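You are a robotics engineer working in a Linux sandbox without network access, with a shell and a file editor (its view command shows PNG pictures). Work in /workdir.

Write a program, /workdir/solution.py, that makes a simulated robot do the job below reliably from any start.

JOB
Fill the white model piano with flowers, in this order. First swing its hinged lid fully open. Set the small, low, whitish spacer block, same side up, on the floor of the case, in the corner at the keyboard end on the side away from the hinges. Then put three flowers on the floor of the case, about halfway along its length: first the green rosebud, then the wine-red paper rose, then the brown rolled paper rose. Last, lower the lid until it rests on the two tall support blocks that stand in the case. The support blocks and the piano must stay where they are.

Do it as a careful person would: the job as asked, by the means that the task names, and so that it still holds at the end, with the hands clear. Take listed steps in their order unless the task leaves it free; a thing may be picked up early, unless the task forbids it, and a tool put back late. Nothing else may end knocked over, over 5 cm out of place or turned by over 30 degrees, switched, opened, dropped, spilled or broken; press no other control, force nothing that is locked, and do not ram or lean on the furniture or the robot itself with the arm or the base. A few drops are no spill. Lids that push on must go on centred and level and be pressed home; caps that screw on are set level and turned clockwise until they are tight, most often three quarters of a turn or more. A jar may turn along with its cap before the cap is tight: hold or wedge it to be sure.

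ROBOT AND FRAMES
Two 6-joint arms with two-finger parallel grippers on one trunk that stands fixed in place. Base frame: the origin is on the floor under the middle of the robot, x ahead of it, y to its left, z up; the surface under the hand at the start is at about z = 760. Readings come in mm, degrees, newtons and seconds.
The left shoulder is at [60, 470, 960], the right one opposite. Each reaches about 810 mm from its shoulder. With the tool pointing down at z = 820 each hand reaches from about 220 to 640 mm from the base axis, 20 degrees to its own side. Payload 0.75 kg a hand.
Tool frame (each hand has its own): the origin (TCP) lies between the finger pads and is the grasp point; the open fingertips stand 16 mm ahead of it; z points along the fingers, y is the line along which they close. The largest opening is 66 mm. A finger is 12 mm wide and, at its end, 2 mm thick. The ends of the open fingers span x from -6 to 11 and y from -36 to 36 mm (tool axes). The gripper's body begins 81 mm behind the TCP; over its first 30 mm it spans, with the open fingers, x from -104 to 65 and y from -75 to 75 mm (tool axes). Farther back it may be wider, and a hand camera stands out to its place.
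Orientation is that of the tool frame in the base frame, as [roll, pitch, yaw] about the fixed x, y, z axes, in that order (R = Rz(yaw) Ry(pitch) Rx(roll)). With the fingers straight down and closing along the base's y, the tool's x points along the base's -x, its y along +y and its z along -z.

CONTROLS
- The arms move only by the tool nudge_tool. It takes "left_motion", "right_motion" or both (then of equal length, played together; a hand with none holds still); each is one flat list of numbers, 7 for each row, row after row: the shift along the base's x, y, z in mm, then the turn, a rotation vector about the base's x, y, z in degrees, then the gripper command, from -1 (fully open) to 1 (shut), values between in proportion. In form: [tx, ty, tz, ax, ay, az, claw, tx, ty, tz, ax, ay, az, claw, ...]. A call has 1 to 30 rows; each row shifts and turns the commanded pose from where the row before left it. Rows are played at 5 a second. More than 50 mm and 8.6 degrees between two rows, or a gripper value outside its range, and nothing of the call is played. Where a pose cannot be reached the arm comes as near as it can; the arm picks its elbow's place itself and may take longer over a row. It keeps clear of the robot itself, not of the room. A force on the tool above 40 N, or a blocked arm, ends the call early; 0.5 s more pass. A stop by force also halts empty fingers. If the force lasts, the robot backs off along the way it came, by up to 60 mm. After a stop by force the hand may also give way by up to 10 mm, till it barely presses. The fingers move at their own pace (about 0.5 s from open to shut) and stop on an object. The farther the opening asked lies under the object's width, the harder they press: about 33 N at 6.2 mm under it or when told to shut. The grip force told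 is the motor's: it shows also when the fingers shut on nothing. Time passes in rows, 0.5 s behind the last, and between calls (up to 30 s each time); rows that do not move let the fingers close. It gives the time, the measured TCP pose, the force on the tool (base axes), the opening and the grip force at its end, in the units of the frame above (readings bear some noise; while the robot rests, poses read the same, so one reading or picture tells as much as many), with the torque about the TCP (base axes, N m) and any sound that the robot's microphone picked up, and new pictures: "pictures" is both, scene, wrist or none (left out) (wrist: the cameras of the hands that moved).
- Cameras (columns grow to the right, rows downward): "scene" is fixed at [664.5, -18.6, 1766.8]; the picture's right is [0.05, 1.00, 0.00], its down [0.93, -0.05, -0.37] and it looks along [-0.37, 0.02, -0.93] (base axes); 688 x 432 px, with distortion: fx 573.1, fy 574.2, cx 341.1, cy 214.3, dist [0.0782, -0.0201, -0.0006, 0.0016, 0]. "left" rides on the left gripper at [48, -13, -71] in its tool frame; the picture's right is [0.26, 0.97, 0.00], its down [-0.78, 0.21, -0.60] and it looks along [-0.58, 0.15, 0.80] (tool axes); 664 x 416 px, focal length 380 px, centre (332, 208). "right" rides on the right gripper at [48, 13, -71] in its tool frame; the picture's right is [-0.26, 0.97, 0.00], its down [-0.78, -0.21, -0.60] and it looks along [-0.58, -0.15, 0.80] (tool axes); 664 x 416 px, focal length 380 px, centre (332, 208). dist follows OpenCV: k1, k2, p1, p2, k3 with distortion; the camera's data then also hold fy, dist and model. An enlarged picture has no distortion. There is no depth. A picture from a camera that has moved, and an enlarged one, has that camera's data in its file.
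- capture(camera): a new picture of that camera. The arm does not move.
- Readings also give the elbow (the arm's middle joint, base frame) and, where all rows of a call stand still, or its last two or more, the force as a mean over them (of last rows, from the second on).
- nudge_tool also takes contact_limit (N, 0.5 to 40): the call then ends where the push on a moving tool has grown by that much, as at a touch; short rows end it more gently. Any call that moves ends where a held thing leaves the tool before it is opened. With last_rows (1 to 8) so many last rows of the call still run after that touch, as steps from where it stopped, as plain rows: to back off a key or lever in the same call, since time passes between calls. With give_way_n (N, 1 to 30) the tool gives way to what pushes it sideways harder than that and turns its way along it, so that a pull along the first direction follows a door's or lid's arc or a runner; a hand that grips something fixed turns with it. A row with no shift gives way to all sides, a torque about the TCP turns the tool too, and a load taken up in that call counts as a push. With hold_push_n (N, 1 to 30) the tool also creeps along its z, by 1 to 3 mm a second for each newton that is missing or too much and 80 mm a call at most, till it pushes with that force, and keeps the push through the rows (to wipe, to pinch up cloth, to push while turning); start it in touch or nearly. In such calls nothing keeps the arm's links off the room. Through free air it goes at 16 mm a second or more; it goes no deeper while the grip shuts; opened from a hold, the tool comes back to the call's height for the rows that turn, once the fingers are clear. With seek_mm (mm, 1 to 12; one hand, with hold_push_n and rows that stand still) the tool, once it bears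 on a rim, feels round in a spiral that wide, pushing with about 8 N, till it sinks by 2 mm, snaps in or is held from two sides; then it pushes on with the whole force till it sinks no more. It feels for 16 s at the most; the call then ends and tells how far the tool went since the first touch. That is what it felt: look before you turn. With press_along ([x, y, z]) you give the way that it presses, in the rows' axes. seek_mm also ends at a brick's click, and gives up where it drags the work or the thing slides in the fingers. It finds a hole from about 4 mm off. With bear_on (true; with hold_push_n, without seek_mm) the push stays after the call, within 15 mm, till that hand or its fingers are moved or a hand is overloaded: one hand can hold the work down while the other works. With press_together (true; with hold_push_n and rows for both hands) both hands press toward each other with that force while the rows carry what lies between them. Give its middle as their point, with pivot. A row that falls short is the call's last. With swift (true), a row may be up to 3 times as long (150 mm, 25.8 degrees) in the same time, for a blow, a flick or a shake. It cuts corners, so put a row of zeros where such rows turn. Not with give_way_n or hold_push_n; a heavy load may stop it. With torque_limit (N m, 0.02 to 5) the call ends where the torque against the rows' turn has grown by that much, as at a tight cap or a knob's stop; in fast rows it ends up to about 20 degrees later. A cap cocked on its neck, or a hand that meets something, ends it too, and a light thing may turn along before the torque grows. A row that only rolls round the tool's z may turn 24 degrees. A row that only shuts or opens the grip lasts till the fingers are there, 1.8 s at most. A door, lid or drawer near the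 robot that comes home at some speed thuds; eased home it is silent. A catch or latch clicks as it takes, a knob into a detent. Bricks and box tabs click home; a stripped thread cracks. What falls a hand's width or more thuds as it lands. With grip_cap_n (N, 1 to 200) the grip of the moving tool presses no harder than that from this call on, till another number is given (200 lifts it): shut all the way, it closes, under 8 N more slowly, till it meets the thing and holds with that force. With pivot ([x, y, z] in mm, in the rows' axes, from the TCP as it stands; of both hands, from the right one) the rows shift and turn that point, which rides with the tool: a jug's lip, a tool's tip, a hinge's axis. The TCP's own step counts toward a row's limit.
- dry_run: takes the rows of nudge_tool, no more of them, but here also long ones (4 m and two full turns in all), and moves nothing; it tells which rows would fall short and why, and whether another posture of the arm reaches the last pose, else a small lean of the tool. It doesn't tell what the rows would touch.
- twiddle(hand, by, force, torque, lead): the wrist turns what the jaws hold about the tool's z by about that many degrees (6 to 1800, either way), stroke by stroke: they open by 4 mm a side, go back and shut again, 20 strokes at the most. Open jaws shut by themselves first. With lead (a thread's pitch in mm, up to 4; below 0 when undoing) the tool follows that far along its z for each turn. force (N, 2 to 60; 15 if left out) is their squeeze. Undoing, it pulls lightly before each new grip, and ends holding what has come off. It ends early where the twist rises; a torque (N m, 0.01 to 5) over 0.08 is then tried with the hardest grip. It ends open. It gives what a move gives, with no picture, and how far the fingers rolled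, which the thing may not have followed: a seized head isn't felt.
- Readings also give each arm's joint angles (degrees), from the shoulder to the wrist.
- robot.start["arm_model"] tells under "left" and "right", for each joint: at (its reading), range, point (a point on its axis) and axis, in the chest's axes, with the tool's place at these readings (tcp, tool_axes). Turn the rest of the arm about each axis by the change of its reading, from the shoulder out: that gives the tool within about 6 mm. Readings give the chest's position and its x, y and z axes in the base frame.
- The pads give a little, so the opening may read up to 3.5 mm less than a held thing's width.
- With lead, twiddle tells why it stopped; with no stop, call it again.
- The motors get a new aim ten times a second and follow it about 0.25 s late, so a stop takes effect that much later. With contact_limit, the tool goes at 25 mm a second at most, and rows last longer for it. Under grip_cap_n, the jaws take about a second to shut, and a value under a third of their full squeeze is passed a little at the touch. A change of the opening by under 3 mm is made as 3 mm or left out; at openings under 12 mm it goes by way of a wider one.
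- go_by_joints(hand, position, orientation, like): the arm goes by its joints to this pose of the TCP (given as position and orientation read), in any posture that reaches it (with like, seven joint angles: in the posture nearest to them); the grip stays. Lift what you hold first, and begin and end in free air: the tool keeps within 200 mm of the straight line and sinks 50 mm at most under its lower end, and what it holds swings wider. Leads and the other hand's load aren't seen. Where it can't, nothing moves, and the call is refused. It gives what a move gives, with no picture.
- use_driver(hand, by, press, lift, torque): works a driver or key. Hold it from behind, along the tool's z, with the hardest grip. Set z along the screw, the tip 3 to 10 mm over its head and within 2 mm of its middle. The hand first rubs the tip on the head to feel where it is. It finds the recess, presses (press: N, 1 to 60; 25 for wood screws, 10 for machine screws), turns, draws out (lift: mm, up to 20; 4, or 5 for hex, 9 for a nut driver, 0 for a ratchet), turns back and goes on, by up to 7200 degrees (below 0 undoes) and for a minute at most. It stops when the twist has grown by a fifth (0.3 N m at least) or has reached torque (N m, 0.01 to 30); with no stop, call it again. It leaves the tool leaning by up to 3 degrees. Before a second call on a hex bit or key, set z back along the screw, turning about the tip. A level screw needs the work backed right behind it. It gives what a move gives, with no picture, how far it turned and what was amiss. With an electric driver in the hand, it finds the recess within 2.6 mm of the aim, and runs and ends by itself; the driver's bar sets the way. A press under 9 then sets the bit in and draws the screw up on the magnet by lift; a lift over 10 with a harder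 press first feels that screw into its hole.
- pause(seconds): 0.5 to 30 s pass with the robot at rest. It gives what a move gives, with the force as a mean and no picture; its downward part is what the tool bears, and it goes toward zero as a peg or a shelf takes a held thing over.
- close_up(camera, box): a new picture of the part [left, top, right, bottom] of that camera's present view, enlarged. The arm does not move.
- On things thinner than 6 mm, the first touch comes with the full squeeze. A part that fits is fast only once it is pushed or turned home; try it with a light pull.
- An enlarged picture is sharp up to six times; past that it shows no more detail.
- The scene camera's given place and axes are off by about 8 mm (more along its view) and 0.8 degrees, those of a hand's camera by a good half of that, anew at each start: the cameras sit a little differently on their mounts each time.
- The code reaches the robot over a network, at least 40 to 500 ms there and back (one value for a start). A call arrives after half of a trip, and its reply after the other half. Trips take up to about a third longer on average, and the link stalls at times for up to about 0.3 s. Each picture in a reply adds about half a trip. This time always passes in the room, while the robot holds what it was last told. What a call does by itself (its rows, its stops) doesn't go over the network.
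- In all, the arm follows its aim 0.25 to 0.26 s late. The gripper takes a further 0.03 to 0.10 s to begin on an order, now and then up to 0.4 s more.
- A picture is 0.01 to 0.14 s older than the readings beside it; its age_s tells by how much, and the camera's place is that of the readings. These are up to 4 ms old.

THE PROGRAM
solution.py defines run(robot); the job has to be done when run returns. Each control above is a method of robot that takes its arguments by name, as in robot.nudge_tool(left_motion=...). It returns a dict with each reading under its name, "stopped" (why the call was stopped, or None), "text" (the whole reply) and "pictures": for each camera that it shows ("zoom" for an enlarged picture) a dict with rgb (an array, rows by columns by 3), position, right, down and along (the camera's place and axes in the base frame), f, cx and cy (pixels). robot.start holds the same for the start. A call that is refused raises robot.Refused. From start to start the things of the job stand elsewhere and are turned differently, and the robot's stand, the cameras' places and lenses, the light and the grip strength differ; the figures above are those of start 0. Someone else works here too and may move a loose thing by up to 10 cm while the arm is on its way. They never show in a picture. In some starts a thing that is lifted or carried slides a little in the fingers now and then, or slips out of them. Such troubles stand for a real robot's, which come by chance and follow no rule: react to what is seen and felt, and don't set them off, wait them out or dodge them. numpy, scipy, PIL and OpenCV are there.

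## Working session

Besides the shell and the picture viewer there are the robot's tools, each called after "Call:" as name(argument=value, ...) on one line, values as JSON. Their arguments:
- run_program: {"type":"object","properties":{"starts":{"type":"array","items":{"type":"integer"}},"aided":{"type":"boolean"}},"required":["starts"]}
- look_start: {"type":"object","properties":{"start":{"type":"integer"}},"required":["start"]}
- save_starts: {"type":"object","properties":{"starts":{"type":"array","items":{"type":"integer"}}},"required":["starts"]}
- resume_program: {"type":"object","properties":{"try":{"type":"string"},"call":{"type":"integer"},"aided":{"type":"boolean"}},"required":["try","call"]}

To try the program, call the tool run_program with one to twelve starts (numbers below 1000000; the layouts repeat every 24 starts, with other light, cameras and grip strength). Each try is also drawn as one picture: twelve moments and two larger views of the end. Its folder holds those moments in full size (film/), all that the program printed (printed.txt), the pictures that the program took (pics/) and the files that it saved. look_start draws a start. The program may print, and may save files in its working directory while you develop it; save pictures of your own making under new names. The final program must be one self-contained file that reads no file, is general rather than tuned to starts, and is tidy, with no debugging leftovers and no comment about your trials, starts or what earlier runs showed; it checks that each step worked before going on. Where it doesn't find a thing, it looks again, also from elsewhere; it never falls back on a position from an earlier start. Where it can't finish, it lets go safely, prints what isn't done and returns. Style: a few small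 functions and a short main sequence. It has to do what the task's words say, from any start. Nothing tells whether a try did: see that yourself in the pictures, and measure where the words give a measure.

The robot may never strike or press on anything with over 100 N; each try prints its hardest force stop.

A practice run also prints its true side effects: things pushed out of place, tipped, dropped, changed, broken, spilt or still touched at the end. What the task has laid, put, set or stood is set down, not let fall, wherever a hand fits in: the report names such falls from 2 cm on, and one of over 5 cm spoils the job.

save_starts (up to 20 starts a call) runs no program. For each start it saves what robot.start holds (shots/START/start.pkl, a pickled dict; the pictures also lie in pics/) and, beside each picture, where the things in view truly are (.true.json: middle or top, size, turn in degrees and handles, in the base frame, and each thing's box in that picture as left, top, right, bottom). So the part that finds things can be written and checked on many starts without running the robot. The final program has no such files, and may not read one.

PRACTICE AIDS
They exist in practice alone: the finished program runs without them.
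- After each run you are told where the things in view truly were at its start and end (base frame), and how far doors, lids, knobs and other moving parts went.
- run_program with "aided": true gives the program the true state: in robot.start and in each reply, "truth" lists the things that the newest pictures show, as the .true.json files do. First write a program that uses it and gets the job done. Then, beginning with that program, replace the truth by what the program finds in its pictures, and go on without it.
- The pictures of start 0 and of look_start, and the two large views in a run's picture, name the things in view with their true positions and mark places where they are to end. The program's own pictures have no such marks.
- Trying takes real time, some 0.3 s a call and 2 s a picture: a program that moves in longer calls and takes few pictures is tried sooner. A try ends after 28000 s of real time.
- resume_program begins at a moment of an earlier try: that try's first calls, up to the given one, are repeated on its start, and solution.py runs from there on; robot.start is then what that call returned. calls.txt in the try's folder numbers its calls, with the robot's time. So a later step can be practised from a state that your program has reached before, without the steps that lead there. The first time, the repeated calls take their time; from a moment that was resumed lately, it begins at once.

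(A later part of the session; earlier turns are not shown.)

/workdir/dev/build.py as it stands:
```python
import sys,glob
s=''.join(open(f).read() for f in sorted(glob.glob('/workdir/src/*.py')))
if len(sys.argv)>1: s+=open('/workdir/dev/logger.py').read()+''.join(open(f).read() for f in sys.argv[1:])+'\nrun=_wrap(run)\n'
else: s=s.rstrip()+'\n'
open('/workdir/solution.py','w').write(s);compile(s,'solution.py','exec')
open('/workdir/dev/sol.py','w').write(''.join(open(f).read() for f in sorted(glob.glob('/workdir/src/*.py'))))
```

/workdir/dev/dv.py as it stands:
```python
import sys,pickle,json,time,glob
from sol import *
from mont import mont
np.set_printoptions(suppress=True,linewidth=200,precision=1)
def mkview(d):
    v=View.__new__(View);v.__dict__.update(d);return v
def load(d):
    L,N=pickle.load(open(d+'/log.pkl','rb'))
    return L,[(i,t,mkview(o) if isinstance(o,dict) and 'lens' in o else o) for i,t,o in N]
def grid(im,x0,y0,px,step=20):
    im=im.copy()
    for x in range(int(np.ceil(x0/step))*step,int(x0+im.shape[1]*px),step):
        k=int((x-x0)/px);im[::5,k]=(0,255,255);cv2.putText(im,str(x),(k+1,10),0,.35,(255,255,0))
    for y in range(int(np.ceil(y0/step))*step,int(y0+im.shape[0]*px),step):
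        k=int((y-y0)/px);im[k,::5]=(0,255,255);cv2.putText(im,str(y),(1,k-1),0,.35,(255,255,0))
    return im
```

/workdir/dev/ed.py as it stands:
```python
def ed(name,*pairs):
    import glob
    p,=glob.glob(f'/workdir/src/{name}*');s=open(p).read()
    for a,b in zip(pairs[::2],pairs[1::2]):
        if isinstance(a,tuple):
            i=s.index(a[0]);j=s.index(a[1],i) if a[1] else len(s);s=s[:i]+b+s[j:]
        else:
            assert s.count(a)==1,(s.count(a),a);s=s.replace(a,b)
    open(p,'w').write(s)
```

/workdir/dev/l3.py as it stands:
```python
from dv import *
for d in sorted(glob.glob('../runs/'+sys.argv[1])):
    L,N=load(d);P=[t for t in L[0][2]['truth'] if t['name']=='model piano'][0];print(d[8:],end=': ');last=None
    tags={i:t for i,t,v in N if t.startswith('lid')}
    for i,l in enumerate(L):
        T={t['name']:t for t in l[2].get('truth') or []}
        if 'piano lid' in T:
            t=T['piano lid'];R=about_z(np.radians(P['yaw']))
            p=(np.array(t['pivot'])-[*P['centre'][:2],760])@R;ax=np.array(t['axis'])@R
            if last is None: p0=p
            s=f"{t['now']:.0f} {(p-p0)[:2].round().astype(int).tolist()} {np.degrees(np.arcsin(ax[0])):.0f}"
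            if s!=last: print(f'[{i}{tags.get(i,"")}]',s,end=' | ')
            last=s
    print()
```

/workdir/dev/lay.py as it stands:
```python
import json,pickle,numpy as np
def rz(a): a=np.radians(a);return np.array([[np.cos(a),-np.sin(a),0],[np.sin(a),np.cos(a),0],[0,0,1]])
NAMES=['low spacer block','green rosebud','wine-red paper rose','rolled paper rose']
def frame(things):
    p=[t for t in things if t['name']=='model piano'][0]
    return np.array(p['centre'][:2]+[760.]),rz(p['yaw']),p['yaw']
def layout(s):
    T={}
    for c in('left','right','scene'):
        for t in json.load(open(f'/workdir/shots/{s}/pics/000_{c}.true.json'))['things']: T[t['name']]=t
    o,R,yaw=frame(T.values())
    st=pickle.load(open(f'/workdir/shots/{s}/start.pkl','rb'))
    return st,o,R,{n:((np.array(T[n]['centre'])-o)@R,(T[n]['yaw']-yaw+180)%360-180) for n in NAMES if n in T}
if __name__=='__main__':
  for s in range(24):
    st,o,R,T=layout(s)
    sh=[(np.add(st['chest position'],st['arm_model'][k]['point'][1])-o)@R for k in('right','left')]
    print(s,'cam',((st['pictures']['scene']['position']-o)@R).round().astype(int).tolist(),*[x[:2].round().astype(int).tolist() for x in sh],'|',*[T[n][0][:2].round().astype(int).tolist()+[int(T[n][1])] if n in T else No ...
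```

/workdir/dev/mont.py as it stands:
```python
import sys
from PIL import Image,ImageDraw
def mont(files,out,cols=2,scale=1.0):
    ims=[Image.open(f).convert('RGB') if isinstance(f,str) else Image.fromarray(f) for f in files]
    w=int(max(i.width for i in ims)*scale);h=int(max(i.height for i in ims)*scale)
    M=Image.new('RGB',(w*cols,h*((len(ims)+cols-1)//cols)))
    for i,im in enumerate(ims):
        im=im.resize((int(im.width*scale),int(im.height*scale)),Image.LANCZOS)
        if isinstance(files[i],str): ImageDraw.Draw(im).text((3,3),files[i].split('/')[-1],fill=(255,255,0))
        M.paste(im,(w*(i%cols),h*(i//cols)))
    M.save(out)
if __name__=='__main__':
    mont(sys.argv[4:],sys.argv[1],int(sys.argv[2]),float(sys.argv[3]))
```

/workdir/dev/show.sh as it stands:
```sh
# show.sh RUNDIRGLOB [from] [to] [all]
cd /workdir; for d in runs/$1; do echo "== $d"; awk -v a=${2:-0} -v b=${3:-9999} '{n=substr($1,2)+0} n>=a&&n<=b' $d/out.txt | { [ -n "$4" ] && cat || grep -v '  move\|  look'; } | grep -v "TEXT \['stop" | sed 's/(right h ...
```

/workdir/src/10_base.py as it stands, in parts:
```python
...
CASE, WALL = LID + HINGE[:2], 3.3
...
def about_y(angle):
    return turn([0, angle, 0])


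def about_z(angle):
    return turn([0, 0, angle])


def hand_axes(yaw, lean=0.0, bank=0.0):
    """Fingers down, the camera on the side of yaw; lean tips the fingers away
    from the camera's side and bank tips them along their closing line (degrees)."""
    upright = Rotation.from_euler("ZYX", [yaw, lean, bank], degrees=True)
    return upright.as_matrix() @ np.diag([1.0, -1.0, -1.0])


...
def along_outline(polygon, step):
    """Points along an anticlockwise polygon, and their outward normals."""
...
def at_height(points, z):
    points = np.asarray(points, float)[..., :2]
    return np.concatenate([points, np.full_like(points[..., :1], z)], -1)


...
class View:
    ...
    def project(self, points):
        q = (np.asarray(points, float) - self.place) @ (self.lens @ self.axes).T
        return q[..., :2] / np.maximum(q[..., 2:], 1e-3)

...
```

```bash
cd /workdir/dev; cat > /tmp/e.py <<'E'
from ed import ed
ed('10', '''def hand_axes(yaw, lean=0.0, bank=0.0):
    """Fingers down, the camera on the side of yaw; lean tips the fingers away
    from the camera's side and bank tips them along their closing line (degrees)."""
    upright = Rotation.from_euler("ZYX", [yaw, lean, bank], degrees=True)
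    return upright.as_matrix() @ np.diag([1.0, -1.0, -1.0])
''','''def hand_axes(yaw, lean=0.0):
    """Fingers down, the camera on the side of yaw; lean tips the fingers away from that side (degrees)."""
    return about_z(np.radians(yaw)) @ about_y(np.radians(lean)) @ np.diag([1.0, -1.0, -1.0])
''')
E
PYTHONPATH=. python3 /tmp/e.py; cat m2.sh; cat mock.py | cut -c1-220
```

```text
cd /workdir; python3 dev/build.py dev/trace.py; cd dev; export OMP_NUM_THREADS=1 OPENBLAS_NUM_THREADS=1
python3 mock.py "list($1)[::2]" $2 >/tmp/a1 2>&1 & python3 mock.py "list($1)[1::2]" $2 >/tmp/a2 2>&1; wait
if grep -q Error /tmp/a1 /tmp/a2; then grep -h -m1 -B7 Error /tmp/a1 /tmp/a2 | cut -c1-200 | head -9; else cat /tmp/a1 /tmp/a2 | sort -n | cut -c1-330 | head -40; fi
"""kinematic mock: tests the planning on all layouts (no pictures)"""
import sol,sys,traceback
from dv import *
from lay import layout,NAMES
from types import SimpleNamespace as NS
class Rob:
    class Refused(Exception): pass
_enter=Arm.enter
def go(s,seed=None,verbose=False,fixed=None):
    st,o,R,T=layout(s);rob=Rob();rob.start=st;out=[];rows=[0]
    W={k:Thing(k,at_height(T[n][0],0),T[n][1]+(90 if k is RED else 0)) for k,n in zip(KINDS,NAMES)}
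    edge=(np.array([488,-78,760.])-o)@R+[237,-177,0]
    if seed is not None and seed<1000:
        rng=np.random.default_rng(seed);k=KINDS[rng.integers(4)]
        while 1:
            a=rng.uniform(0,7);f=W[k].foot+rng.uniform(30,100)*np.array([np.cos(a),np.sin(a),0])
            if f[0]<edge[0]-15 and f[1]>edge[1]+12 and not inside(CASE,f) and room_beside(piano_points(12),f)>25 and all(np.linalg.norm(f-t.foot)>40 for t in W.values() if t.kind is not k): break
        W[k]=Thing(k,f,rng.uniform(0,360));out.append(f'MOVED {k.name[:5]} {f[:2].round()}')
    if fixed: W.update(fixed)
    whole=View(st['pictures']['scene']);whole.place,whole.axes=(whole.place-o)@R,whole.axes@R
    top=NS(holds=lambda p:(p[...,0]<edge[0])&(p[...,1]>edge[1]),bare_round=lambda p:np.minimum(edge[0]-p[...,0],p[...,1]-edge[1]))
    sol.Scene=lambda r:NS(base_place=-o@R,base_axes=R.T,level=lambda v:0,tiles=[],top=top,whole=whole,look_at=lambda *a:whole)
    expo=[0,0,0]
    def follow(a,path):
        if getattr(a,'held',0):
            P=np.array([a.pose(q)[0] for q in [a.joints,*path]]);d=np.linalg.norm(np.diff(P,axis=0),axis=1);P=P[1:]
            expo[0]+=d[top.bare_round(P)<15].sum();expo[1]+=d[inside(CASE*1.1,P)&(P[:,2]>FLOOR+52)].sum();expo[2]=max(expo[2],P[:,2].max())
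            if P[:,2].max()>135 or top.bare_round(P).min()<10: out.append(f'HIGH{a.pose()[0].round().astype(int).tolist()}{P[-1].round().astype(int).tolist()} {P[:,2].max():.0f} e{top.bare_round(P).min():.0f}')
        a.joints=path[-1];rows[0]+=len(path)+7;a.width=a.opening or a.width
    def grip(a,*ops,**k):
        op=ops[-1];a.opening=a.width=op;p=a.pose()[0]
        if op==0:
            k=min(W,key=lambda k:np.linalg.norm(W[k].foot-p));a.width={SPACER:23,BUD:21,RED:27,ROLLED:23}[k];a.held=k
            if k is SPACER and abs(a.pose()[1][:,1]@about_z(np.radians(W[k].yaw))[:,0])>.7: a.width=27.5
        elif getattr(a,'held',0): W[a.held]=Thing(a.held,at_height(p,FLOOR*(p[2]>50)),np.degrees(np.arctan2(*a.pose()[1][1::-1,0])));a.held=None
    Arm.pinch=lambda a,w:grip(a,0);sol.red_at=lambda *a:True
    Arm.follow,Arm.grip=follow,grip
    rng2=np.random.default_rng(seed or s)
    def enter(a,sc): _enter(a,sc);a.errors[:6]=np.radians(rng2.normal(0,(.3,.7,.7,2.5,3,2.5)))
    Arm.enter=enter
    Arm.look=lambda a:(a.sightings.append(0),NS(place=a.camera(a.joints,a.errors)[0]))[1];Arm.learn=lambda a,*x:a.sightings.append(0);Arm.find_mount=lambda *a:True
    Job.match=lambda j,v,k,f:(1.,W[k]) if np.abs(W[k].foot-f).max()<40 else (0.,None)
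    sol.lid_angle_in=lambda v:sys._getframe(1).f_locals['self'].lid
    sol.print=lambda *a:out.append('!!'+' '.join(map(str,a)))
    def pg(*a,**k):
        r=plan_grasp(*a,**k)
        if sys._getframe(1).f_code.co_name=='close_in' and r: out.append(f'{a[2].kind.name[0]}{r.lean:3d} {r.room:2.0f}')
        return r
    def br(*a):
        r=best_release(*a)
        if sys._getframe(1).f_code.co_name=='set_down' and r: out.append(f'>{r.room:2.0f}'+('' if r.foot[2] else str(r.foot[:2].astype(int)))+' |')
        return r
    sol.plan_grasp,sol.best_release=pg,br
    t=time.time()
    try: sol.run(rob)
    except Exception: out.append(traceback.format_exc()[-600:])
    if verbose or any(x.startswith('!!') or 'Error' in x for x in out): print(s,seed,*dict.fromkeys(out) if not verbose else out,np.round(expo).astype(int).tolist(),rows[0]//5,'s cpu',round(time.time()-t),flush=True)
if __name__=='__main__':
    for s in eval(sys.argv[1]): go(s%24,s if s>23 else None,s<24 or len(sys.argv)>2)
```

```bash
cd /workdir; python3 dev/build.py dev/trace.py; grep -c bank solution.py; grep -n "range(5)" solution.py
```

```text
0
753:            force = np.mean([self.grip(opening)[self.side + "_grasp_force"] for _ in range(5)])
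```

Call:
run_program(starts=[109,110,112,113,114,115,116,117,118,119,120,121], aided=true)

```text
start 109: the program ran to its end; ended at 364 s after 179 calls; force stops 1, the hardest at 40 N; side effects: none; picture: runs/049_start109/film.png
truly, at the start (base frame, mm): piano lid middle [499.0, -68.0, 873.0], turned to 11.9 degrees (shut 12.0, open 96.0); low spacer block middle [434.0, -204.0, 768.0], turned -72.0 degrees; piano case front corner top [415.0, -68.0, 835.0], turned -135.0 degrees; green rosebud middle [330.0, -89.0, 773.0], turned 175.0 degrees; piano case top [513.0, -57.0, 835.0], turned -135.0 degrees; wine-red paper rose middle [380.0, -134.0, 774.0], turned 150.0 degrees; rolled paper rose middle [484.0, 109.0, 768.0], turned -99.0 degrees; tall support block middle [530.0, -124.0, 853.0], turned -135.0 degrees; model piano middle [488.0, -78.0, 808.0], turned -135.0 degrees
truly, at the end (base frame, mm): piano lid middle [582.0, -5.0, 923.0], turned to 96.0 degrees (shut 12.0, open 96.0); low spacer block middle [444.0, -21.0, 843.0], turned 120.0 degrees; piano case front corner top [437.0, -15.0, 835.0], turned -151.0 degrees; green rosebud middle [529.0, -11.0, 848.0], turned 158.0 degrees; piano case top [535.0, -33.0, 835.0], turned -151.0 degrees; wine-red paper rose middle [447.0, -109.0, 774.0], turned 161.0 degrees; rolled paper rose middle [325.0, -32.0, 768.0], turned -10.0 degrees; sanding block middle [530.0, -361.0, 775.0], turned -45.0 degrees; piece of cream muslin middle [449.0, -721.0, 860.0], its own corners [[473.0, -599.0, 861.0], [329.0, -734.0, 861.0], [422.0, -838.0, 861.0], [566.0, -703.0, 861.0]], 100% lying open; sponge middle [647.0, -484.0, 776.0]
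truly, parts that move: piano lid turns from 12 (shut) to 96 (open) degrees: 11.9 at the start, 11.9 to 96 on the way, 96 at the end
Trouble: the right arm was stopped: stopped in row 5 (right hand): the force on the tool passed its limit at 40 N (the readings are from after the stop); the commanded pose is now the measured one
Trouble: the wine-red paper rose is not where it was
Trouble: the wine-red paper rose is not where it was
Trouble: the wine-red paper rose is not where it was
Trouble: the wine-red paper rose is not where it was
Trouble: the wine-red paper rose is not where it was
Trouble: the wine-red paper rose is not where it was
Trouble: the wine-red paper rose is not where it was
Not done: set the wine-red paper rose in the case; set the rolled paper rose in the case; see that all lie in their places; lower the lid

start 110: the program ran to its end; ended at 413 s after 198 calls; force stops 0; side effects: none; picture: runs/049_start110/film.png
truly, at the start (base frame, mm): piano lid middle [499.0, -68.0, 873.0], turned to 11.9 degrees (shut 12.0, open 96.0); low spacer block middle [465.0, -206.0, 768.0], turned -31.0 degrees; green rosebud middle [368.0, -124.0, 773.0], turned -21.0 degrees; piano case top [513.0, -57.0, 835.0], turned -135.0 degrees; wine-red paper rose middle [398.0, -182.0, 774.0], turned 32.0 degrees; rolled paper rose middle [549.0, 114.0, 768.0], turned 155.0 degrees; tall support block middle [445.0, -38.0, 853.0], turned -135.0 degrees; tall support block middle [530.0, -124.0, 853.0], turned -135.0 degrees; model piano middle [488.0, -78.0, 808.0], turned -135.0 degrees; sanding block middle [530.0, -361.0, 775.0], turned -45.0 degrees
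truly, at the end (base frame, mm): piano lid middle [499.0, -68.0, 873.0], turned to 11.9 degrees (shut 12.0, open 96.0); piano case top [513.0, -57.0, 835.0], turned -135.0 degrees; rolled paper rose middle [480.0, -68.0, 843.0], turned -71.0 degrees; sanding block middle [530.0, -361.0, 775.0], turned -45.0 degrees; piece of cream muslin middle [449.0, -721.0, 860.0], its own corners [[473.0, -599.0, 861.0], [329.0, -734.0, 861.0], [422.0, -838.0, 861.0], [566.0, -703.0, 861.0]], 100% lying open; sponge middle [647.0, -484.0, 776.0]
truly, parts that move: piano lid turns from 12 (shut) to 96 (open) degrees: 11.9 at the start, 11.9 to 96 on the way, 11.9 at the end

start 112: the program ran to its end; ended at 436 s after 217 calls; force stops 0; side effects: none; picture: runs/049_start112/film.png
truly, at the start (base frame, mm): piano lid middle [499.0, -68.0, 873.0], turned to 11.9 degrees (shut 12.0, open 96.0); low spacer block middle [375.0, -151.0, 768.0], turned -31.0 degrees; piano case front corner top [415.0, -68.0, 835.0], turned -135.0 degrees; green rosebud middle [310.0, -25.0, 773.0], turned 15.0 degrees; piano case top [513.0, -57.0, 835.0], turned -135.0 degrees; wine-red paper rose middle [342.0, -110.0, 774.0], turned 142.0 degrees; rolled paper rose middle [600.0, 172.0, 768.0], turned 123.0 degrees; tall support block middle [445.0, -38.0, 853.0], turned -135.0 degrees; tall support block middle [530.0, -124.0, 853.0], turned -135.0 degrees; model piano middle [488.0, -78.0, 808.0], turned -135.0 degrees; sanding block middle [530.0, -361.0, 775.0], turned -45.0 degrees
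truly, at the end (base frame, mm): piano lid middle [499.0, -68.0, 873.0], turned to 11.9 degrees (shut 12.0, open 96.0); green rosebud middle [497.0, -40.0, 848.0], turned 146.0 degrees; piano case top [513.0, -57.0, 835.0], turned -135.0 degrees; rolled paper rose middle [480.0, -68.0, 843.0], turned 140.0 degrees; piece of cream muslin middle [449.0, -721.0, 860.0], its own corners [[473.0, -599.0, 861.0], [329.0, -734.0, 861.0], [422.0, -838.0, 861.0], [566.0, -703.0, 861.0]], 100% lying open; sanding block middle [530.0, -361.0, 775.0], turned -45.0 degrees; sponge middle [647.0, -484.0, 776.0]
truly, parts that move: piano lid turns from 12 (shut) to 96 (open) degrees: 11.9 at the start, 11.9 to 96 on the way, 11.9 at the end

start 113: the program ran to its end; ended at 721 s after 404 calls; force stops 0; side effects: piano tipped; support tipped; support tipped; spacer block tipped; support was pushed out of place; support was pushed out of place; picture: runs/049_start113/film.png
truly, at the start (base frame, mm): piano lid middle [499.0, -68.0, 873.0], turned to 11.9 degrees (shut 12.0, open 96.0); low spacer block middle [454.0, -206.0, 768.0], turned 153.0 degrees; piano case front corner top [415.0, -68.0, 835.0], turned -135.0 degrees; green rosebud middle [351.0, -127.0, 773.0], turned -127.0 degrees; piano case top [513.0, -57.0, 835.0], turned -135.0 degrees; wine-red paper rose middle [402.0, -163.0, 774.0], turned 76.0 degrees; rolled paper rose middle [438.0, 85.0, 768.0], turned -179.0 degrees; tall support block middle [530.0, -124.0, 853.0], turned -135.0 degrees; model piano middle [488.0, -78.0, 808.0], turned -135.0 degrees
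truly, at the end (base frame, mm): piano lid middle [516.0, -154.0, 831.0], turned to 10.4 degrees (shut 12.0, open 96.0); piano case top [539.0, -125.0, 848.0], turned 154.0 degrees; wine-red paper rose middle [438.0, -114.0, 774.0], turned 75.0 degrees; rolled paper rose middle [368.0, 17.0, 768.0], turned -173.0 degrees; piece of cream muslin middle [449.0, -721.0, 860.0], its own corners [[473.0, -599.0, 861.0], [329.0, -734.0, 861.0], [422.0, -838.0, 861.0], [566.0, -703.0, 861.0]], 100% lying open; sanding block middle [530.0, -361.0, 775.0], turned -45.0 degrees; sponge middle [647.0, -484.0, 776.0]
truly, parts that move: piano lid turns from 12 (shut) to 96 (open) degrees: 11.9 at the start, 10.4 to 96 on the way, 10.4 at the end
Trouble: the wine-red paper rose is not in the right hand
Trouble: the wine-red paper rose was not found
Trouble: the wine-red paper rose was not found
Trouble: the wine-red paper rose is not where it was
Trouble: the wine-red paper rose is not where it was
Trouble: the wine-red paper rose is not where it was
Trouble: the wine-red paper rose was not found
Trouble: the wine-red paper rose was not found
Not done: set the wine-red paper rose in the case; set the rolled paper rose in the case; see that all lie in their places; lower the lid

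start 114: the program ran to its end; ended at 390 s after 184 calls; force stops 0; side effects: none; picture: runs/049_start114/film.png
truly, at the start (base frame, mm): piano lid middle [499.0, -68.0, 873.0], turned to 11.9 degrees (shut 12.0, open 96.0); low spacer block middle [444.0, -185.0, 768.0], turned 27.0 degrees; green rosebud middle [311.0, -24.0, 773.0], turned -125.0 degrees; piano case top [513.0, -57.0, 835.0], turned -135.0 degrees; wine-red paper rose middle [359.0, -154.0, 774.0], turned 131.0 degrees; rolled paper rose middle [503.0, 159.0, 768.0], turned -149.0 degrees; tall support block middle [530.0, -124.0, 853.0], turned -135.0 degrees; model piano middle [488.0, -78.0, 808.0], turned -135.0 degrees
truly, at the end (base frame, mm): piano lid middle [499.0, -68.0, 873.0], turned to 11.9 degrees (shut 12.0, open 96.0); piano case top [513.0, -57.0, 835.0], turned -135.0 degrees; rolled paper rose middle [483.0, -73.0, 843.0], turned 54.0 degrees; piece of cream muslin middle [449.0, -721.0, 860.0], its own corners [[473.0, -599.0, 861.0], [329.0, -734.0, 861.0], [422.0, -838.0, 861.0], [566.0, -703.0, 861.0]], 100% lying open; sanding block middle [530.0, -361.0, 775.0], turned -45.0 degrees; sponge middle [647.0, -484.0, 776.0]
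truly, parts that move: piano lid turns from 12 (shut) to 96 (open) degrees: 11.9 at the start, 11.9 to 96 on the way, 11.9 at the end

start 115: the program ran to its end; ended at 353 s after 174 calls; force stops 0; side effects: none; picture: runs/049_start115/film.png
truly, at the start (base frame, mm): piano lid middle [499.0, -68.0, 873.0], turned to 11.9 degrees (shut 12.0, open 96.0); low spacer block middle [441.0, -212.0, 768.0], turned -1.0 degrees; piano case front corner top [415.0, -68.0, 835.0], turned -135.0 degrees; green rosebud middle [350.0, -114.0, 773.0], turned 119.0 degrees; piano case top [513.0, -57.0, 835.0], turned -135.0 degrees; wine-red paper rose middle [381.0, -158.0, 774.0], turned 45.0 degrees; rolled paper rose middle [494.0, 76.0, 768.0], turned -28.0 degrees; tall support block middle [530.0, -124.0, 853.0], turned -135.0 degrees; model piano middle [488.0, -78.0, 808.0], turned -135.0 degrees; sanding block middle [530.0, -361.0, 775.0], turned -45.0 degrees
truly, at the end (base frame, mm): piano lid middle [499.0, -68.0, 873.0], turned to 11.9 degrees (shut 12.0, open 96.0); piano case front corner top [415.0, -68.0, 835.0], turned -135.0 degrees; piano case top [513.0, -57.0, 835.0], turned -135.0 degrees; rolled paper rose middle [486.0, -72.0, 843.0], turned 2.0 degrees; piece of cream muslin middle [449.0, -721.0, 860.0], its own corners [[473.0, -599.0, 861.0], [329.0, -734.0, 861.0], [422.0, -838.0, 861.0], [566.0, -703.0, 861.0]], 100% lying open; sanding block middle [530.0, -361.0, 775.0], turned -45.0 degrees; sponge middle [647.0, -484.0, 776.0]
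truly, parts that move: piano lid turns from 12 (shut) to 96 (open) degrees: 11.9 at the start, 11.9 to 96 on the way, 11.9 at the end

start 116: the program ran to its end; ended at 404 s after 178 calls; force stops 0; side effects: none; picture: runs/049_start116/film.png
truly, at the start (base frame, mm): piano lid middle [499.0, -68.0, 873.0], turned to 11.9 degrees (shut 12.0, open 96.0); low spacer block middle [438.0, -226.0, 768.0], turned -135.0 degrees; green rosebud middle [325.0, -88.0, 773.0], turned 95.0 degrees; piano case top [513.0, -57.0, 835.0], turned -135.0 degrees; wine-red paper rose middle [413.0, -173.0, 774.0], turned -144.0 degrees; rolled paper rose middle [600.0, 207.0, 768.0], turned 67.0 degrees; tall support block middle [530.0, -124.0, 853.0], turned -135.0 degrees; model piano middle [488.0, -78.0, 808.0], turned -135.0 degrees; sanding block middle [530.0, -361.0, 775.0], turned -45.0 degrees
truly, at the end (base frame, mm): piano lid middle [499.0, -68.0, 873.0], turned to 11.9 degrees (shut 12.0, open 96.0); low spacer block middle [423.0, -64.0, 843.0], turned -45.0 degrees; green rosebud middle [498.0, -40.0, 848.0], turned 104.0 degrees; piano case top [513.0, -57.0, 835.0], turned -135.0 degrees; wine-red paper rose middle [526.0, -69.0, 849.0], turned -172.0 degrees; rolled paper rose middle [483.0, -70.0, 843.0], turned 22.0 degrees; piece of cream muslin middle [449.0, -721.0, 860.0], its own corners [[473.0, -599.0, 861.0], [329.0, -734.0, 861.0], [422.0, -838.0, 861.0], [566.0, -703.0, 861.0]], 100% lying open; sanding block middle [530.0, -361.0, 775.0], turned -45.0 degrees; tall support block middle [530.0, -124.0, 853.0], turned -135.0 degrees; sponge middle [647.0, -484.0, 776.0]
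truly, parts that move: piano lid turns from 12 (shut) to 96 (open) degrees: 11.9 at the start, 11.9 to 96 on the way, 11.9 at the end

start 117: the program ran to its end; ended at 412 s after 194 calls; force stops 0; side effects: none; picture: runs/049_start117/film.png
truly, at the start (base frame, mm): piano lid middle [499.0, -68.0, 873.0], turned to 11.9 degrees (shut 12.0, open 96.0); low spacer block middle [453.0, -216.0, 768.0], turned 130.0 degrees; piano case front corner top [415.0, -68.0, 835.0], turned -135.0 degrees; green rosebud middle [335.0, -20.0, 773.0], turned -78.0 degrees; piano case top [513.0, -57.0, 835.0], turned -135.0 degrees; wine-red paper rose middle [323.0, -94.0, 774.0], turned 42.0 degrees; rolled paper rose middle [572.0, 156.0, 768.0], turned 175.0 degrees; tall support block middle [445.0, -38.0, 853.0], turned -135.0 degrees; tall support block middle [530.0, -124.0, 853.0], turned -135.0 degrees; model piano middle [488.0, -78.0, 808.0], turned -135.0 degrees; sanding block middle [530.0, -361.0, 775.0], turned -45.0 degrees
truly, at the end (base frame, mm): piano lid middle [499.0, -68.0, 873.0], turned to 11.9 degrees (shut 12.0, open 96.0); green rosebud middle [499.0, -36.0, 848.0], turned -14.0 degrees; piano case top [513.0, -57.0, 835.0], turned -135.0 degrees; wine-red paper rose middle [523.0, -71.0, 849.0], turned 150.0 degrees; rolled paper rose middle [481.0, -68.0, 843.0], turned -60.0 degrees; piece of cream muslin middle [449.0, -721.0, 860.0], its own corners [[473.0, -599.0, 861.0], [329.0, -734.0, 861.0], [422.0, -838.0, 861.0], [566.0, -703.0, 861.0]], 100% lying open; sanding block middle [530.0, -361.0, 775.0], turned -45.0 degrees; sponge middle [647.0, -484.0, 776.0]
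truly, parts that move: piano lid turns from 12 (shut) to 96 (open) degrees: 11.9 at the start, 11.9 to 96 on the way, 11.9 at the end

start 118: the program ran to its end; ended at 384 s after 190 calls; force stops 0; side effects: none; picture: runs/049_start118/film.png
truly, at the start (base frame, mm): piano lid middle [534.0, -104.0, 873.0], turned to 11.9 degrees (shut 12.0, open 96.0); low spacer block middle [489.0, -243.0, 768.0], turned -24.0 degrees; green rosebud middle [384.0, -35.0, 773.0], turned -68.0 degrees; piano case top [549.0, -92.0, 835.0], turned -135.0 degrees; wine-red paper rose middle [325.0, -105.0, 774.0], turned -162.0 degrees; rolled paper rose middle [579.0, 124.0, 768.0], turned -105.0 degrees; tall support block middle [566.0, -159.0, 853.0], turned -135.0 degrees; model piano middle [523.0, -113.0, 808.0], turned -135.0 degrees
truly, at the end (base frame, mm): piano lid middle [534.0, -104.0, 873.0], turned to 11.9 degrees (shut 12.0, open 96.0); piano case top [549.0, -92.0, 835.0], turned -135.0 degrees; rolled paper rose middle [519.0, -104.0, 843.0], turned 162.0 degrees; sanding block middle [566.0, -396.0, 775.0], turned -45.0 degrees; piece of cream muslin middle [484.0, -757.0, 860.0], its own corners [[508.0, -635.0, 861.0], [364.0, -769.0, 861.0], [457.0, -873.0, 861.0], [601.0, -738.0, 861.0]], 100% lying open; tall support block middle [566.0, -159.0, 853.0], turned -135.0 degrees
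truly, parts that move: piano lid turns from 12 (shut) to 96 (open) degrees: 11.9 at the start, 11.9 to 96 on the way, 11.9 at the end
Trouble: the left arm was stopped: stopped in row 13 (left hand): the held thing left the tool; the commanded pose is now the measured one

start 119: the program ran to its end; ended at 495 s after 268 calls; force stops 0; side effects: none; picture: runs/049_start119/film.png
truly, at the start (base frame, mm): piano lid middle [499.0, -68.0, 873.0], turned to 11.9 degrees (shut 12.0, open 96.0); low spacer block middle [431.0, -219.0, 768.0], turned 24.0 degrees; piano case front corner top [415.0, -68.0, 835.0], turned -135.0 degrees; green rosebud middle [309.0, -49.0, 773.0], turned 128.0 degrees; piano case top [513.0, -57.0, 835.0], turned -135.0 degrees; wine-red paper rose middle [403.0, -150.0, 774.0], turned 66.0 degrees; rolled paper rose middle [636.0, 134.0, 768.0], turned 105.0 degrees; tall support block middle [530.0, -124.0, 853.0], turned -135.0 degrees; model piano middle [488.0, -78.0, 808.0], turned -135.0 degrees; sanding block middle [530.0, -361.0, 775.0], turned -45.0 degrees
truly, at the end (base frame, mm): piano lid middle [499.0, -68.0, 873.0], turned to 11.9 degrees (shut 12.0, open 96.0); piano case front corner top [415.0, -68.0, 835.0], turned -135.0 degrees; green rosebud middle [496.0, -37.0, 848.0], turned -162.0 degrees; piano case top [513.0, -57.0, 835.0], turned -135.0 degrees; rolled paper rose middle [483.0, -72.0, 843.0], turned 117.0 degrees; piece of cream muslin middle [449.0, -721.0, 860.0], its own corners [[473.0, -599.0, 861.0], [329.0, -734.0, 861.0], [422.0, -838.0, 861.0], [566.0, -703.0, 861.0]], 100% lying open; sanding block middle [530.0, -361.0, 775.0], turned -45.0 degrees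; sponge middle [647.0, -484.0, 776.0]
truly, parts that move: piano lid turns from 12 (shut) to 96 (open) degrees: 11.9 at the start, 11.9 to 96 on the way, 11.9 at the end
Trouble: the wine-red paper rose is not in the right hand

start 120: the program ran to its end; ended at 382 s after 178 calls; force stops 0; side effects: none; picture: runs/049_start120/film.png
truly, at the start (base frame, mm): piano lid middle [499.0, -68.0, 873.0], turned to 11.9 degrees (shut 12.0, open 96.0); low spacer block middle [465.0, -206.0, 768.0], turned 151.0 degrees; piano case front corner top [415.0, -68.0, 835.0], turned -135.0 degrees; green rosebud middle [376.0, -119.0, 773.0], turned -112.0 degrees; piano case top [513.0, -57.0, 835.0], turned -135.0 degrees; wine-red paper rose middle [416.0, -177.0, 774.0], turned -46.0 degrees; rolled paper rose middle [556.0, 184.0, 768.0], turned 31.0 degrees; tall support block middle [530.0, -124.0, 853.0], turned -135.0 degrees; model piano middle [488.0, -78.0, 808.0], turned -135.0 degrees
truly, at the end (base frame, mm): piano lid middle [499.0, -68.0, 873.0], turned to 11.9 degrees (shut 12.0, open 96.0); piano case top [513.0, -57.0, 835.0], turned -135.0 degrees; rolled paper rose middle [484.0, -67.0, 843.0], turned -164.0 degrees; sanding block middle [530.0, -361.0, 775.0], turned -45.0 degrees; piece of cream muslin middle [449.0, -721.0, 860.0], its own corners [[473.0, -599.0, 861.0], [329.0, -734.0, 861.0], [422.0, -838.0, 861.0], [566.0, -703.0, 861.0]], 100% lying open; tall support block middle [530.0, -124.0, 853.0], turned -135.0 degrees; sponge middle [647.0, -484.0, 776.0]
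truly, parts that move: piano lid turns from 12 (shut) to 96 (open) degrees: 11.9 at the start, 11.9 to 96 on the way, 11.9 at the end

start 121: the program ran to its end; ended at 384 s after 177 calls; force stops 0; side effects: none; picture: runs/049_start121/film.png
truly, at the start (base frame, mm): piano lid middle [534.0, -104.0, 873.0], turned to 11.9 degrees (shut 12.0, open 96.0); low spacer block middle [432.0, -233.0, 768.0], turned 16.0 degrees; piano case front corner top [450.0, -103.0, 835.0], turned -135.0 degrees; green rosebud middle [351.0, -114.0, 773.0], turned -149.0 degrees; piano case top [549.0, -92.0, 835.0], turned -135.0 degrees; wine-red paper rose middle [394.0, -192.0, 774.0], turned -26.0 degrees; rolled paper rose middle [556.0, 18.0, 768.0], turned -3.0 degrees; tall support block middle [566.0, -159.0, 853.0], turned -135.0 degrees; model piano middle [523.0, -113.0, 808.0], turned -135.0 degrees
truly, at the end (base frame, mm): piano lid middle [534.0, -104.0, 873.0], turned to 11.9 degrees (shut 12.0, open 96.0); piano case front corner top [450.0, -103.0, 835.0], turned -135.0 degrees; piano case top [549.0, -92.0, 835.0], turned -135.0 degrees; rolled paper rose middle [523.0, -108.0, 843.0], turned 150.0 degrees; sanding block middle [566.0, -396.0, 775.0], turned -45.0 degrees; piece of cream muslin middle [484.0, -757.0, 860.0], its own corners [[508.0, -635.0, 861.0], [364.0, -769.0, 861.0], [457.0, -873.0, 861.0], [601.0, -738.0, 861.0]], 100% lying open
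truly, parts that move: piano lid turns from 12 (shut) to 96 (open) degrees: 11.9 at the start, 11.9 to 96 on the way, 11.9 at the end
```

```bash
cd /workdir/dev; python3 l3.py '049_start109'; python3 l3.py '049_start113' | cut -c1-500; N=60 bash show.sh 049_start109 95 135 all | cut -c1-150
```

```text
049_start109: [0] 12 [0, 0] -0 | [52] 70 [0, 0] -0 | [53] 96 [0, 0] -0 | [114] 96 [-13, 7] -15 | [116] 96 [-13, 7] -16 | [117] 96 [-19, 9] -16 | [118] 96 [-21, 9] -16 | [119] 96 [-21, 10] -16 | [121] 96 [-21, 11] -16 | [122] 96 [-21, 10] -16 | 
049_start113: [0] 12 [0, 0] -0 | [60] 70 [0, 0] -0 | [61] 96 [0, 0] -0 | [118] 91 [2, 50] 12 | [120] 74 [-7, 52] 7 | [121] 76 [-7, 52] 7 | [122] 65 [-7, 52] 7 | [124] 66 [-8, 53] 7 | [137] 78 [-8, 52] 6 | [139] 11 [88, 73] 16 | [162] 11 [86, 77] 17 | [213] 11 [82, 83] 19 | [324] 11 [82, 83] 18 | [325] 10 [82, 83] 18 | 
== runs/049_start109
[95] move right 1 to [-40.3 -18.8 92.1] err [ 0.1 0.4 -0.1] q [ 40. 47. 57. 15. 60. 140.] F [1.3, 1.1, 0.6] w 20.4
[96] move right 3 to [-40.9 -19.1 84.6] err [-1.3 -0.6 -0.1] q [ 39. 48. 57. 16. 59. 139.] F [-0.6, 0.2, -0.1] w 20.4
[98] move right 7 to [-41.8 -19.8 129.5] err [ 1.2 -0. -3.8] q [ 39. 46. 54. 15. 65. 141.] F [-12.4, -10.4, -4.7] w 32.2
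[99] move right 17 to [343.4 165.6 339.6] err [ 0.7 -1.7 2.7] q [ 5. -10. 90. 0. 100. 6.] F [-1.1, 1.6, -2.0] w 32.2
[100] find green -> [-39. -18.6 75. ] 23 T [-38.2 -18.4 88. ] tilt 0
[112] move right 13 to [ 90. -30. 130.] err [-0.4 0.5 0.6] q [45. 33. 72. -2. 79. 1.] F [1.3, 1.6, 1.2] w 65.9
[113] look right True cam surprise [ 0.3 -0. -0.2] tip [ 89.7 -29.6 130.5] moved [ 0.1 -0.1 -0.1] res [-0.1 -0. 0.1]
[113] look_by_hand wine-r -> True
[113] find wine-r -> [53. -6. 0.] 30 T [54.4 -6.4 14. ] tilt 0
[113] plan -> [53. -6. 0.] yaw 120 lean -20 open 49 room -1.0
[114] move right 18 to [ 59. -16.3 47. ] err [-0.5 -0.1 -0.8] q [ 52. 39. 81. -25. 57. -99.] F [5.1, 5.5, 0.3] w 48.1
[115] look right True cam surprise [ 0.6 -0.1 -0.2] tip [ 58.8 -16.5 46.1] moved [ 0.2 0. -0.1] res [-0.2 -0. 0. ]
[115] match wine-r -> 0.92 [52.4 -4.7 0. ] 30 T [54.4 -6.4 14. ] tilt 0
[116] move right 2 to [ 55.5 -10. 31. ] err [ 1.2 -0.2 0.3] q [ 51. 40. 81. -25. 56. -99.] F [-4.1, -5.7, -1.6] w 48.1
[117] move right 5 to [50.9 -2.1 5.7] err [-5.4 -5.6 12.9] q [ 50. 43. 79. -25. 53. -99.] F [-11.8, -11.5, 6.8] w 48.1
[118] move right 2 to [50.7 -1.8 4.7] err [-7.2 -6. 13.4] q [ 50. 43. 79. -25. 53. -99.] F [-11.5, -7.5, 9.5] w 47.7
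[119] move right 2 to [50.7 -1.8 4.7] err [-7.2 -4.6 13.8] q [ 50. 43. 79. -26. 53. -98.] F [-2.2, 3.1, 14.7] w 47.7
[120] move right 2 to [50.7 -1.8 4.7] err [-7.7 -4.7 13.4] q [ 50. 43. 80. -26. 52. -98.] F [0.7, 8.9, 18.2] w 47.7
[121] move right 2 to [50.7 -1.8 4.7] err [-6.8 -4.6 13.6] q [ 50. 43. 79. -25. 53. -99.] F [-14.3, -7.6, 22.6] w 48.1
[122] move right 2 to [50.7 -1.8 4.7] err [-7. -4.5 13.8] q [ 50. 43. 79. -26. 53. -98.] F [3.3, 4.9, 1.0] w 48.1
[122] PRINT Trouble: the right arm was stopped: stopped in row 5 : the force on the tool passed its limit at 40 N (the readings are from after the sto
[123] move right 3 to [ 49.7 -15. 46.6] err [ 0.3 1.8 -0.2] q [ 51. 39. 80. -25. 56. -99.] F [4.3, 5.4, -2.3] w 48.1
[123] free_hand right -> None
[123] free_hand left -> None
[124] move right 25 to [343.7 165.9 340. ] err [ 0.7 -0.6 4.4] q [ 5. -10. 89. -0. 100. 5.] F [-0.8, 1.0, -1.8] w 48.1
```

```bash
cd /workdir/dev; N=40 bash show.sh 049_start113 104 142 all | cut -c1-130 | grep -v "look right"; N=14 bash show.sh 049_start113 143 404 | grep -v free_hand | cut -c1-120
```

```text
== runs/049_start113
[105] find green -> [-37.8 -19. 75. ] 83 T [-37.5 -19.1 88. ] tilt 0
[116] move right 13 to [ 90. -30. 130.] err [-0.5 0. 1. ] q [44. 32. 73. 3. 78. -5.] F [-6.8, -6.5, -4.7] w 66.0
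[117] look_by_hand wine-r -> True
[117] find wine-r -> [31.9 1.7 0. ] -63 T [25.5 -1.4 14. ] tilt 0
[117] plan -> [31.9 1.7 0. ] yaw 12 lean 30 open 48 room -0.8
[118] move right 6 to [49. 5.3 44.2] err [-2.2 2. 8.9] q [ 36. 30. 99. 29. 26. -45.] F [-2.9, -2.6, 6.3] w 48.7
[119] match wine-r -> 0.86 [28.9 1.3 0. ] -1 T [26.9 -0. 14. ] tilt 0
[120] move right 3 to [39.1 3.4 29.4] err [ 2.3 0.1 -6.7] q [ 37. 35. 96. 28. 25. -44.] F [0.7, 1.0, -1.4] w 48.7
[121] move right 1 to [36.9 2.9 25.3] err [-0.3 0.7 0.2] q [ 37. 35. 96. 30. 24. -45.] F [3.4, 1.0, 0.9] w 48.7
[122] move right 4 to [25.9 0.6 6.1] err [ 0.9 -0.4 -2.9] q [ 37. 39. 93. 29. 24. -45.] F [6.4, 3.4, -1.5] w 48.7
[123] move right 1 to [24.9 0.4 4.2] err [ 1.6 -0.2 -0.8] q [ 37. 39. 93. 29. 24. -45.] F [-1.6, -2.2, -1.3] w 48.7
[124] move right 1 to [24.9 0.4 4.3] err [-1. -0.7 0.6] q [ 37. 39. 92. 30. 24. -46.] F [3.2, 2.1, 0.2] w 48.7
[137] move right 5 to [25.4 0.5 30.2] err [ 1.3 -1. -7.3] q [ 37. 37. 92. 27. 27. -42.] F [-1.3, -1.0, -2.9] w 37.8
[138] best_release right wine-r 30 46.80 -> [-31. 22. 75.] yaw 45 lean 30 open 47 room 6.7
[139] move right 15 to [122. -0. 114.2] err [-1.6 -0.1 2.6] q [ 27. 27. 90. 36. 70. -110.] F [-9.3, -5.3, -2.7] w 37.5
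[141] PRINT Trouble: the wine-red paper rose is not in the right hand
== runs/049_start113
[181] look_by_hand wine-r -> False (11s)
[181] PRINT Trouble: the wine-red paper rose was not found
[218] look_by_hand wine-r -> False (11s)
[218] PRINT Trouble: the wine-red paper rose was not found
[249] look_by_hand wine-r -> True
[249] find wine-r -> [64.8 -5.3 0. ] -55 T [62.2 -9.9 14. ] tilt 0 (10s)
[249] plan -> [64.8 -5.3 0. ] yaw 200 lean -30 open 48 room 0.0
```

```bash
cd /workdir/dev; cat > m5.py <<'E'
"""jumps of things between calls"""
from dv import *
from lay import NAMES,rz
seen={};tot=set()
for d in sorted(glob.glob('../runs/0*')):
    try: L,N=load(d);p=[t for t in L[0][2]['truth'] if t['name']=='model piano'][0]
    except Exception: continue
    st=d.split('start')[1];last={}
    if len(L)>150: tot.add(st)
    for i,(c,k,r) in enumerate(L):
        for t in r.get('truth') or []:
            if t['name'] in NAMES:
                q=(np.array(t['centre'])-[*p['centre'][:2],760])@rz(p['yaw']);n=t['name']
                if n in last and n not in last.get('done',[]):
                    j,o,y=last[n]
                    if np.linalg.norm(q-o)>15:
                        last.setdefault('done',[]).append(n)
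                        if abs(q[2]-o[2])<1.5 and abs((t['yaw']-y+180)%360-180)<8: seen.setdefault((st,n[:5]),f'{d[8:11]} [{j}-{i}] {o[:2].round()} -> {q[:2].round()} d {np.linalg.norm(q-o):.0f}')
                last[n]=(i,q,t['yaw'])
for k,v in seen.items(): print(*k,v)
print(len(tot))
E
python3 m5.py
```

```text
12 green 015 [85-86] [ 112. -136.] -> [ 205. -136.] d 93
10 green 018 [109-110] [ 132. -150.] -> [ 146. -142.] d 17
12 wine- 018 [44-45] [136.  22.] -> [146.  33.] d 15
9 wine- 018 [32-33] [137. -28.] -> [154. -28.] d 17
43 wine- 023 [104-105] [132. -19.] -> [203.  42.] d 93
47 wine- 023 [103-104] [111.  -9.] -> [179.   2.] d 69
41 low s 025 [51-52] [115.  66.] -> [60. 49.] d 57
59 green 037 [82-83] [ 118. -145.] -> [ 186. -136.] d 68
62 rolle 037 [25-26] [-179.  -93.] -> [-243.  -85.] d 65
37 wine- 039 [20-21] [116. -37.] -> [50.  2.] d 76
41 wine- 039 [25-26] [121.  -1.] -> [162. -37.] d 55
61 wine- 041 [24-25] [116. -37.] -> [ 61. -17.] d 59
100 wine- 048 [158-159] [113.  16.] -> [101. -69.] d 85
108 low s 048 [60-61] [119. -44.] -> [86. 12.] d 65
111 rolle 048 [31-32] [-127. -126.] -> [ -40. -135.] d 87
51
```

```bash
cd /workdir/dev; cat v1.py; grep -n "look" ../runs/049_start113/out.txt | cut -c1-100 | awk '{print $1,$3,$0}' | sed 's/cam surprise.*tip/tip/' | cut -d' ' -f3- | head -40 | cut -c1-70 | tr '\n' ';'
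```

```text
from dv import *
L,N=load(glob.glob('../runs/'+sys.argv[1]+'*')[0])
V={i:v for i,t,v in N if t in('wrist','zoom')}
ims=[]
for i in map(int,sys.argv[4:]):
    im=V[i].rgb.copy();cv2.putText(im,str(i),(5,25),0,.9,(255,255,0),2);ims.append(im)
mont(ims,'../view/a.png',int(sys.argv[2]),float(sys.argv[3]))
8:[24]   look left True tip [  25.8 -269.   328.6] moved [-8.2 -0.4 -7;10:[26]   look left False tip [-190.7 -151.3  191.5] moved [0. 0. 0.] ;12:[28]   look left True tip [-213.3 -128.2  157. ] moved [9.3 5.2 3.5;14:[30]   look left False tip [-173.4 -121.5  123. ] moved [0. 0. 0.] ;16:[32]   look left False tip [ -39.  -123.4  166.7] moved [0. 0. 0.] ;18:[35]   look left True tip [-335.2 -184.5  151.8] moved [-1.8 -4.8  ;22:[38]   look left True tip [ -81.2 -165.4   47.4] moved [-0.3  0.1  ;29:[44]   look left True tip [ -50.  -147.8   30.4] moved [ 0.1 -0.1 -;31:[47]   look left True tip [  18.2 -150.2   26.2] moved [-0.  -0.2 -;48:[68]   look right True tip [233.  -59.7 366.7] moved [ -2.9 -12.;50:[70]   look right True tip [169.6  37.4 197.8] moved [ 3.4  5.9 -0.;52:[72]   look right True tip [163.6  25.9 159.4] moved [-0.2 -4.1  0.;56:[74]   look right True tip [113.   67.   49.3] moved [ 0.4  0.1 -0.;63:[80]   look right True tip [124.1 -56.2 112.4] moved [ 0.5 -0.1 -0.;65:[82]   look right False tip [ 36.4 -54.2 113.8] moved [0. 0. 0.] re;74:[90]   look right True tip [147.5 -75.3  43.3] moved [0.  0.2 0.2] ;81:[96]   look right True tip [120.   -1.3 118.1] moved [-0.  -0.1 -0.;83:[98]   look right False tip [-40.9 -16.9 118.6] moved [0. 0. 0.] re;90:[117]   look right True tip [ 89.5 -29.7 131.2] moved [0.  0.2 0.1];91:[117] look_by_hand  wine-r -> True (1s);95:[119]   look right False tip [46.7  7.1 53. ] moved [0. 0. 0.] res ;103:[138]   look right False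 tip [26.9 -0.7 23. ] moved [0. 0. 0.] res;106:[140]   look right True tip [120.4   0.  116.7] moved [ 0.1  0.2 -;107:[141]   look right True tip [120.    0.1 117. ] moved [-0.  0. -0.;109:[142]   look right True tip [119.9   0.3 117.2] moved [-0.1 -0.   ;115:[159]   look right True tip [ 89.5 -26.3 129.8] moved [ 0.  -0.   ;117:[161]   look right True tip [ 75.    0.1 206.6] moved [0.1 0.  0. ;119:[163]   look right True tip [ 62.9  24.2 124. ] moved [-0.  -0.1 -;121:[165]   look right True tip [ 79.9 -82.9 192.3] moved [-0.1  0.2 -;123:[167]   look right False tip [ 49.9  55.  201.4] moved [0. 0. 0.] ;125:[169]   look right True tip [ 48.1 -57.2 199.6] moved [ 0.1 -0.1 -;127:[171]   look right True tip [ 75.3 121.1 208.5] moved [ 0.2 -0.  -;129:[173]   look right True tip [ 21.3 -29.7 191.3] moved [-0.1  0.2 -;131:[175]   look right True tip [  91.  -149.3  129.9] moved [ 0. -0. ;133:[177]   look right False tip [ 22.1  80.1 189.2] moved [0. 0. 0.] ;135:[179]   look right True tip [   1.7 -143.9  131.8] moved [ 0.2 -0.;137:[181]   look right False tip [ 18.2 105.1 188.1] moved [0. 0. 0.] ;138:[181] look_by_hand  wine-r -> False (11s);144:[196]   look right True tip [ 90.5 -28.2 129.3] moved [ 0.  -0.   ;146:[198]   look right True tip [ 73.4  -0.2 203.7] moved [ 0. -0. -0.;
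```

```bash
cd /workdir/dev; python3 v1.py 049_start113 2 0.8 117 80 90 44
```

```text
(no output)
```

View /workdir/view/a.png

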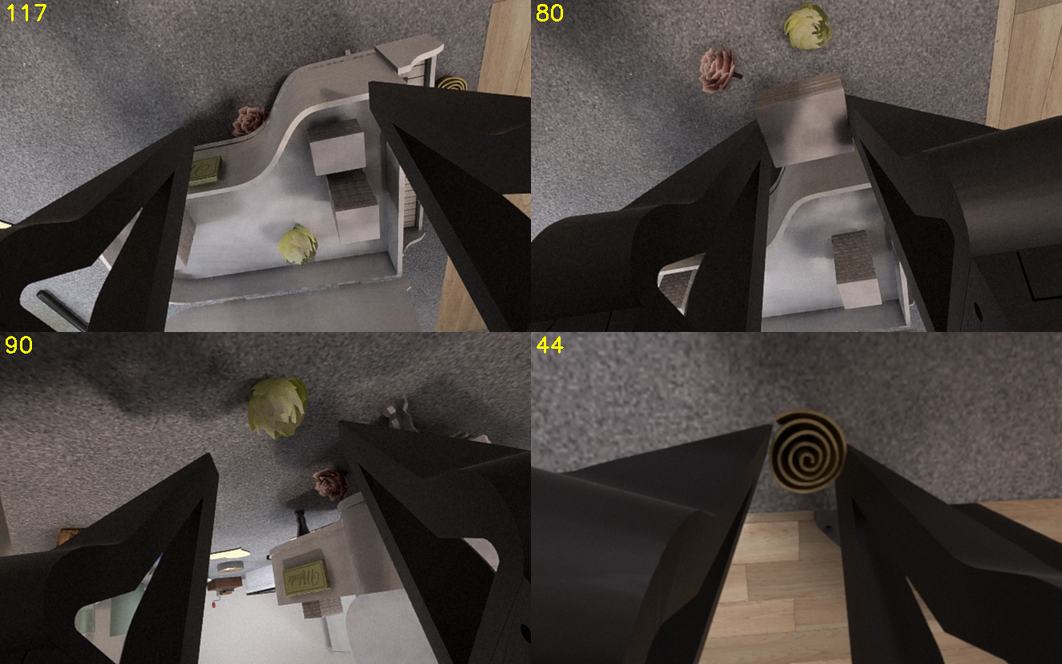

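```bash
cd /workdir/dev; cat > v3.py <<'E'
from dv import *
L,N=load(glob.glob('../runs/'+sys.argv[1]+'*')[0])
V={i:v for i,t,v in N if t in('wrist','zoom')}
ims=[]
for a in sys.argv[2:]:
    i,x,y=map(int,a.split(','));v=V[i];S=3
    im=cv2.resize((255*(v.rgb[y:y+200,x:x+330]/255)**.6).astype(np.uint8),None,fx=S,fy=S,interpolation=cv2.INTER_CUBIC)
    for z,c in((30,(255,0,0)),(40,(0,255,0)),(50,(0,0,255)),(97,(255,255,0))):
        for p in v.project(at_height(along_outline(CASE,6)[0],z)[along_outline(CASE,6)[0][:,0]>10]):
            cv2.circle(im,tuple(((p-(x,y)+.5)*S).astype(int).tolist()),2,c,-1)
    ims.append(im)
mont(ims,'../view/a.png',1,1)
E
python3 v3.py 049_start113 117,230,30 90,260,70
```

```text
(no output)
```

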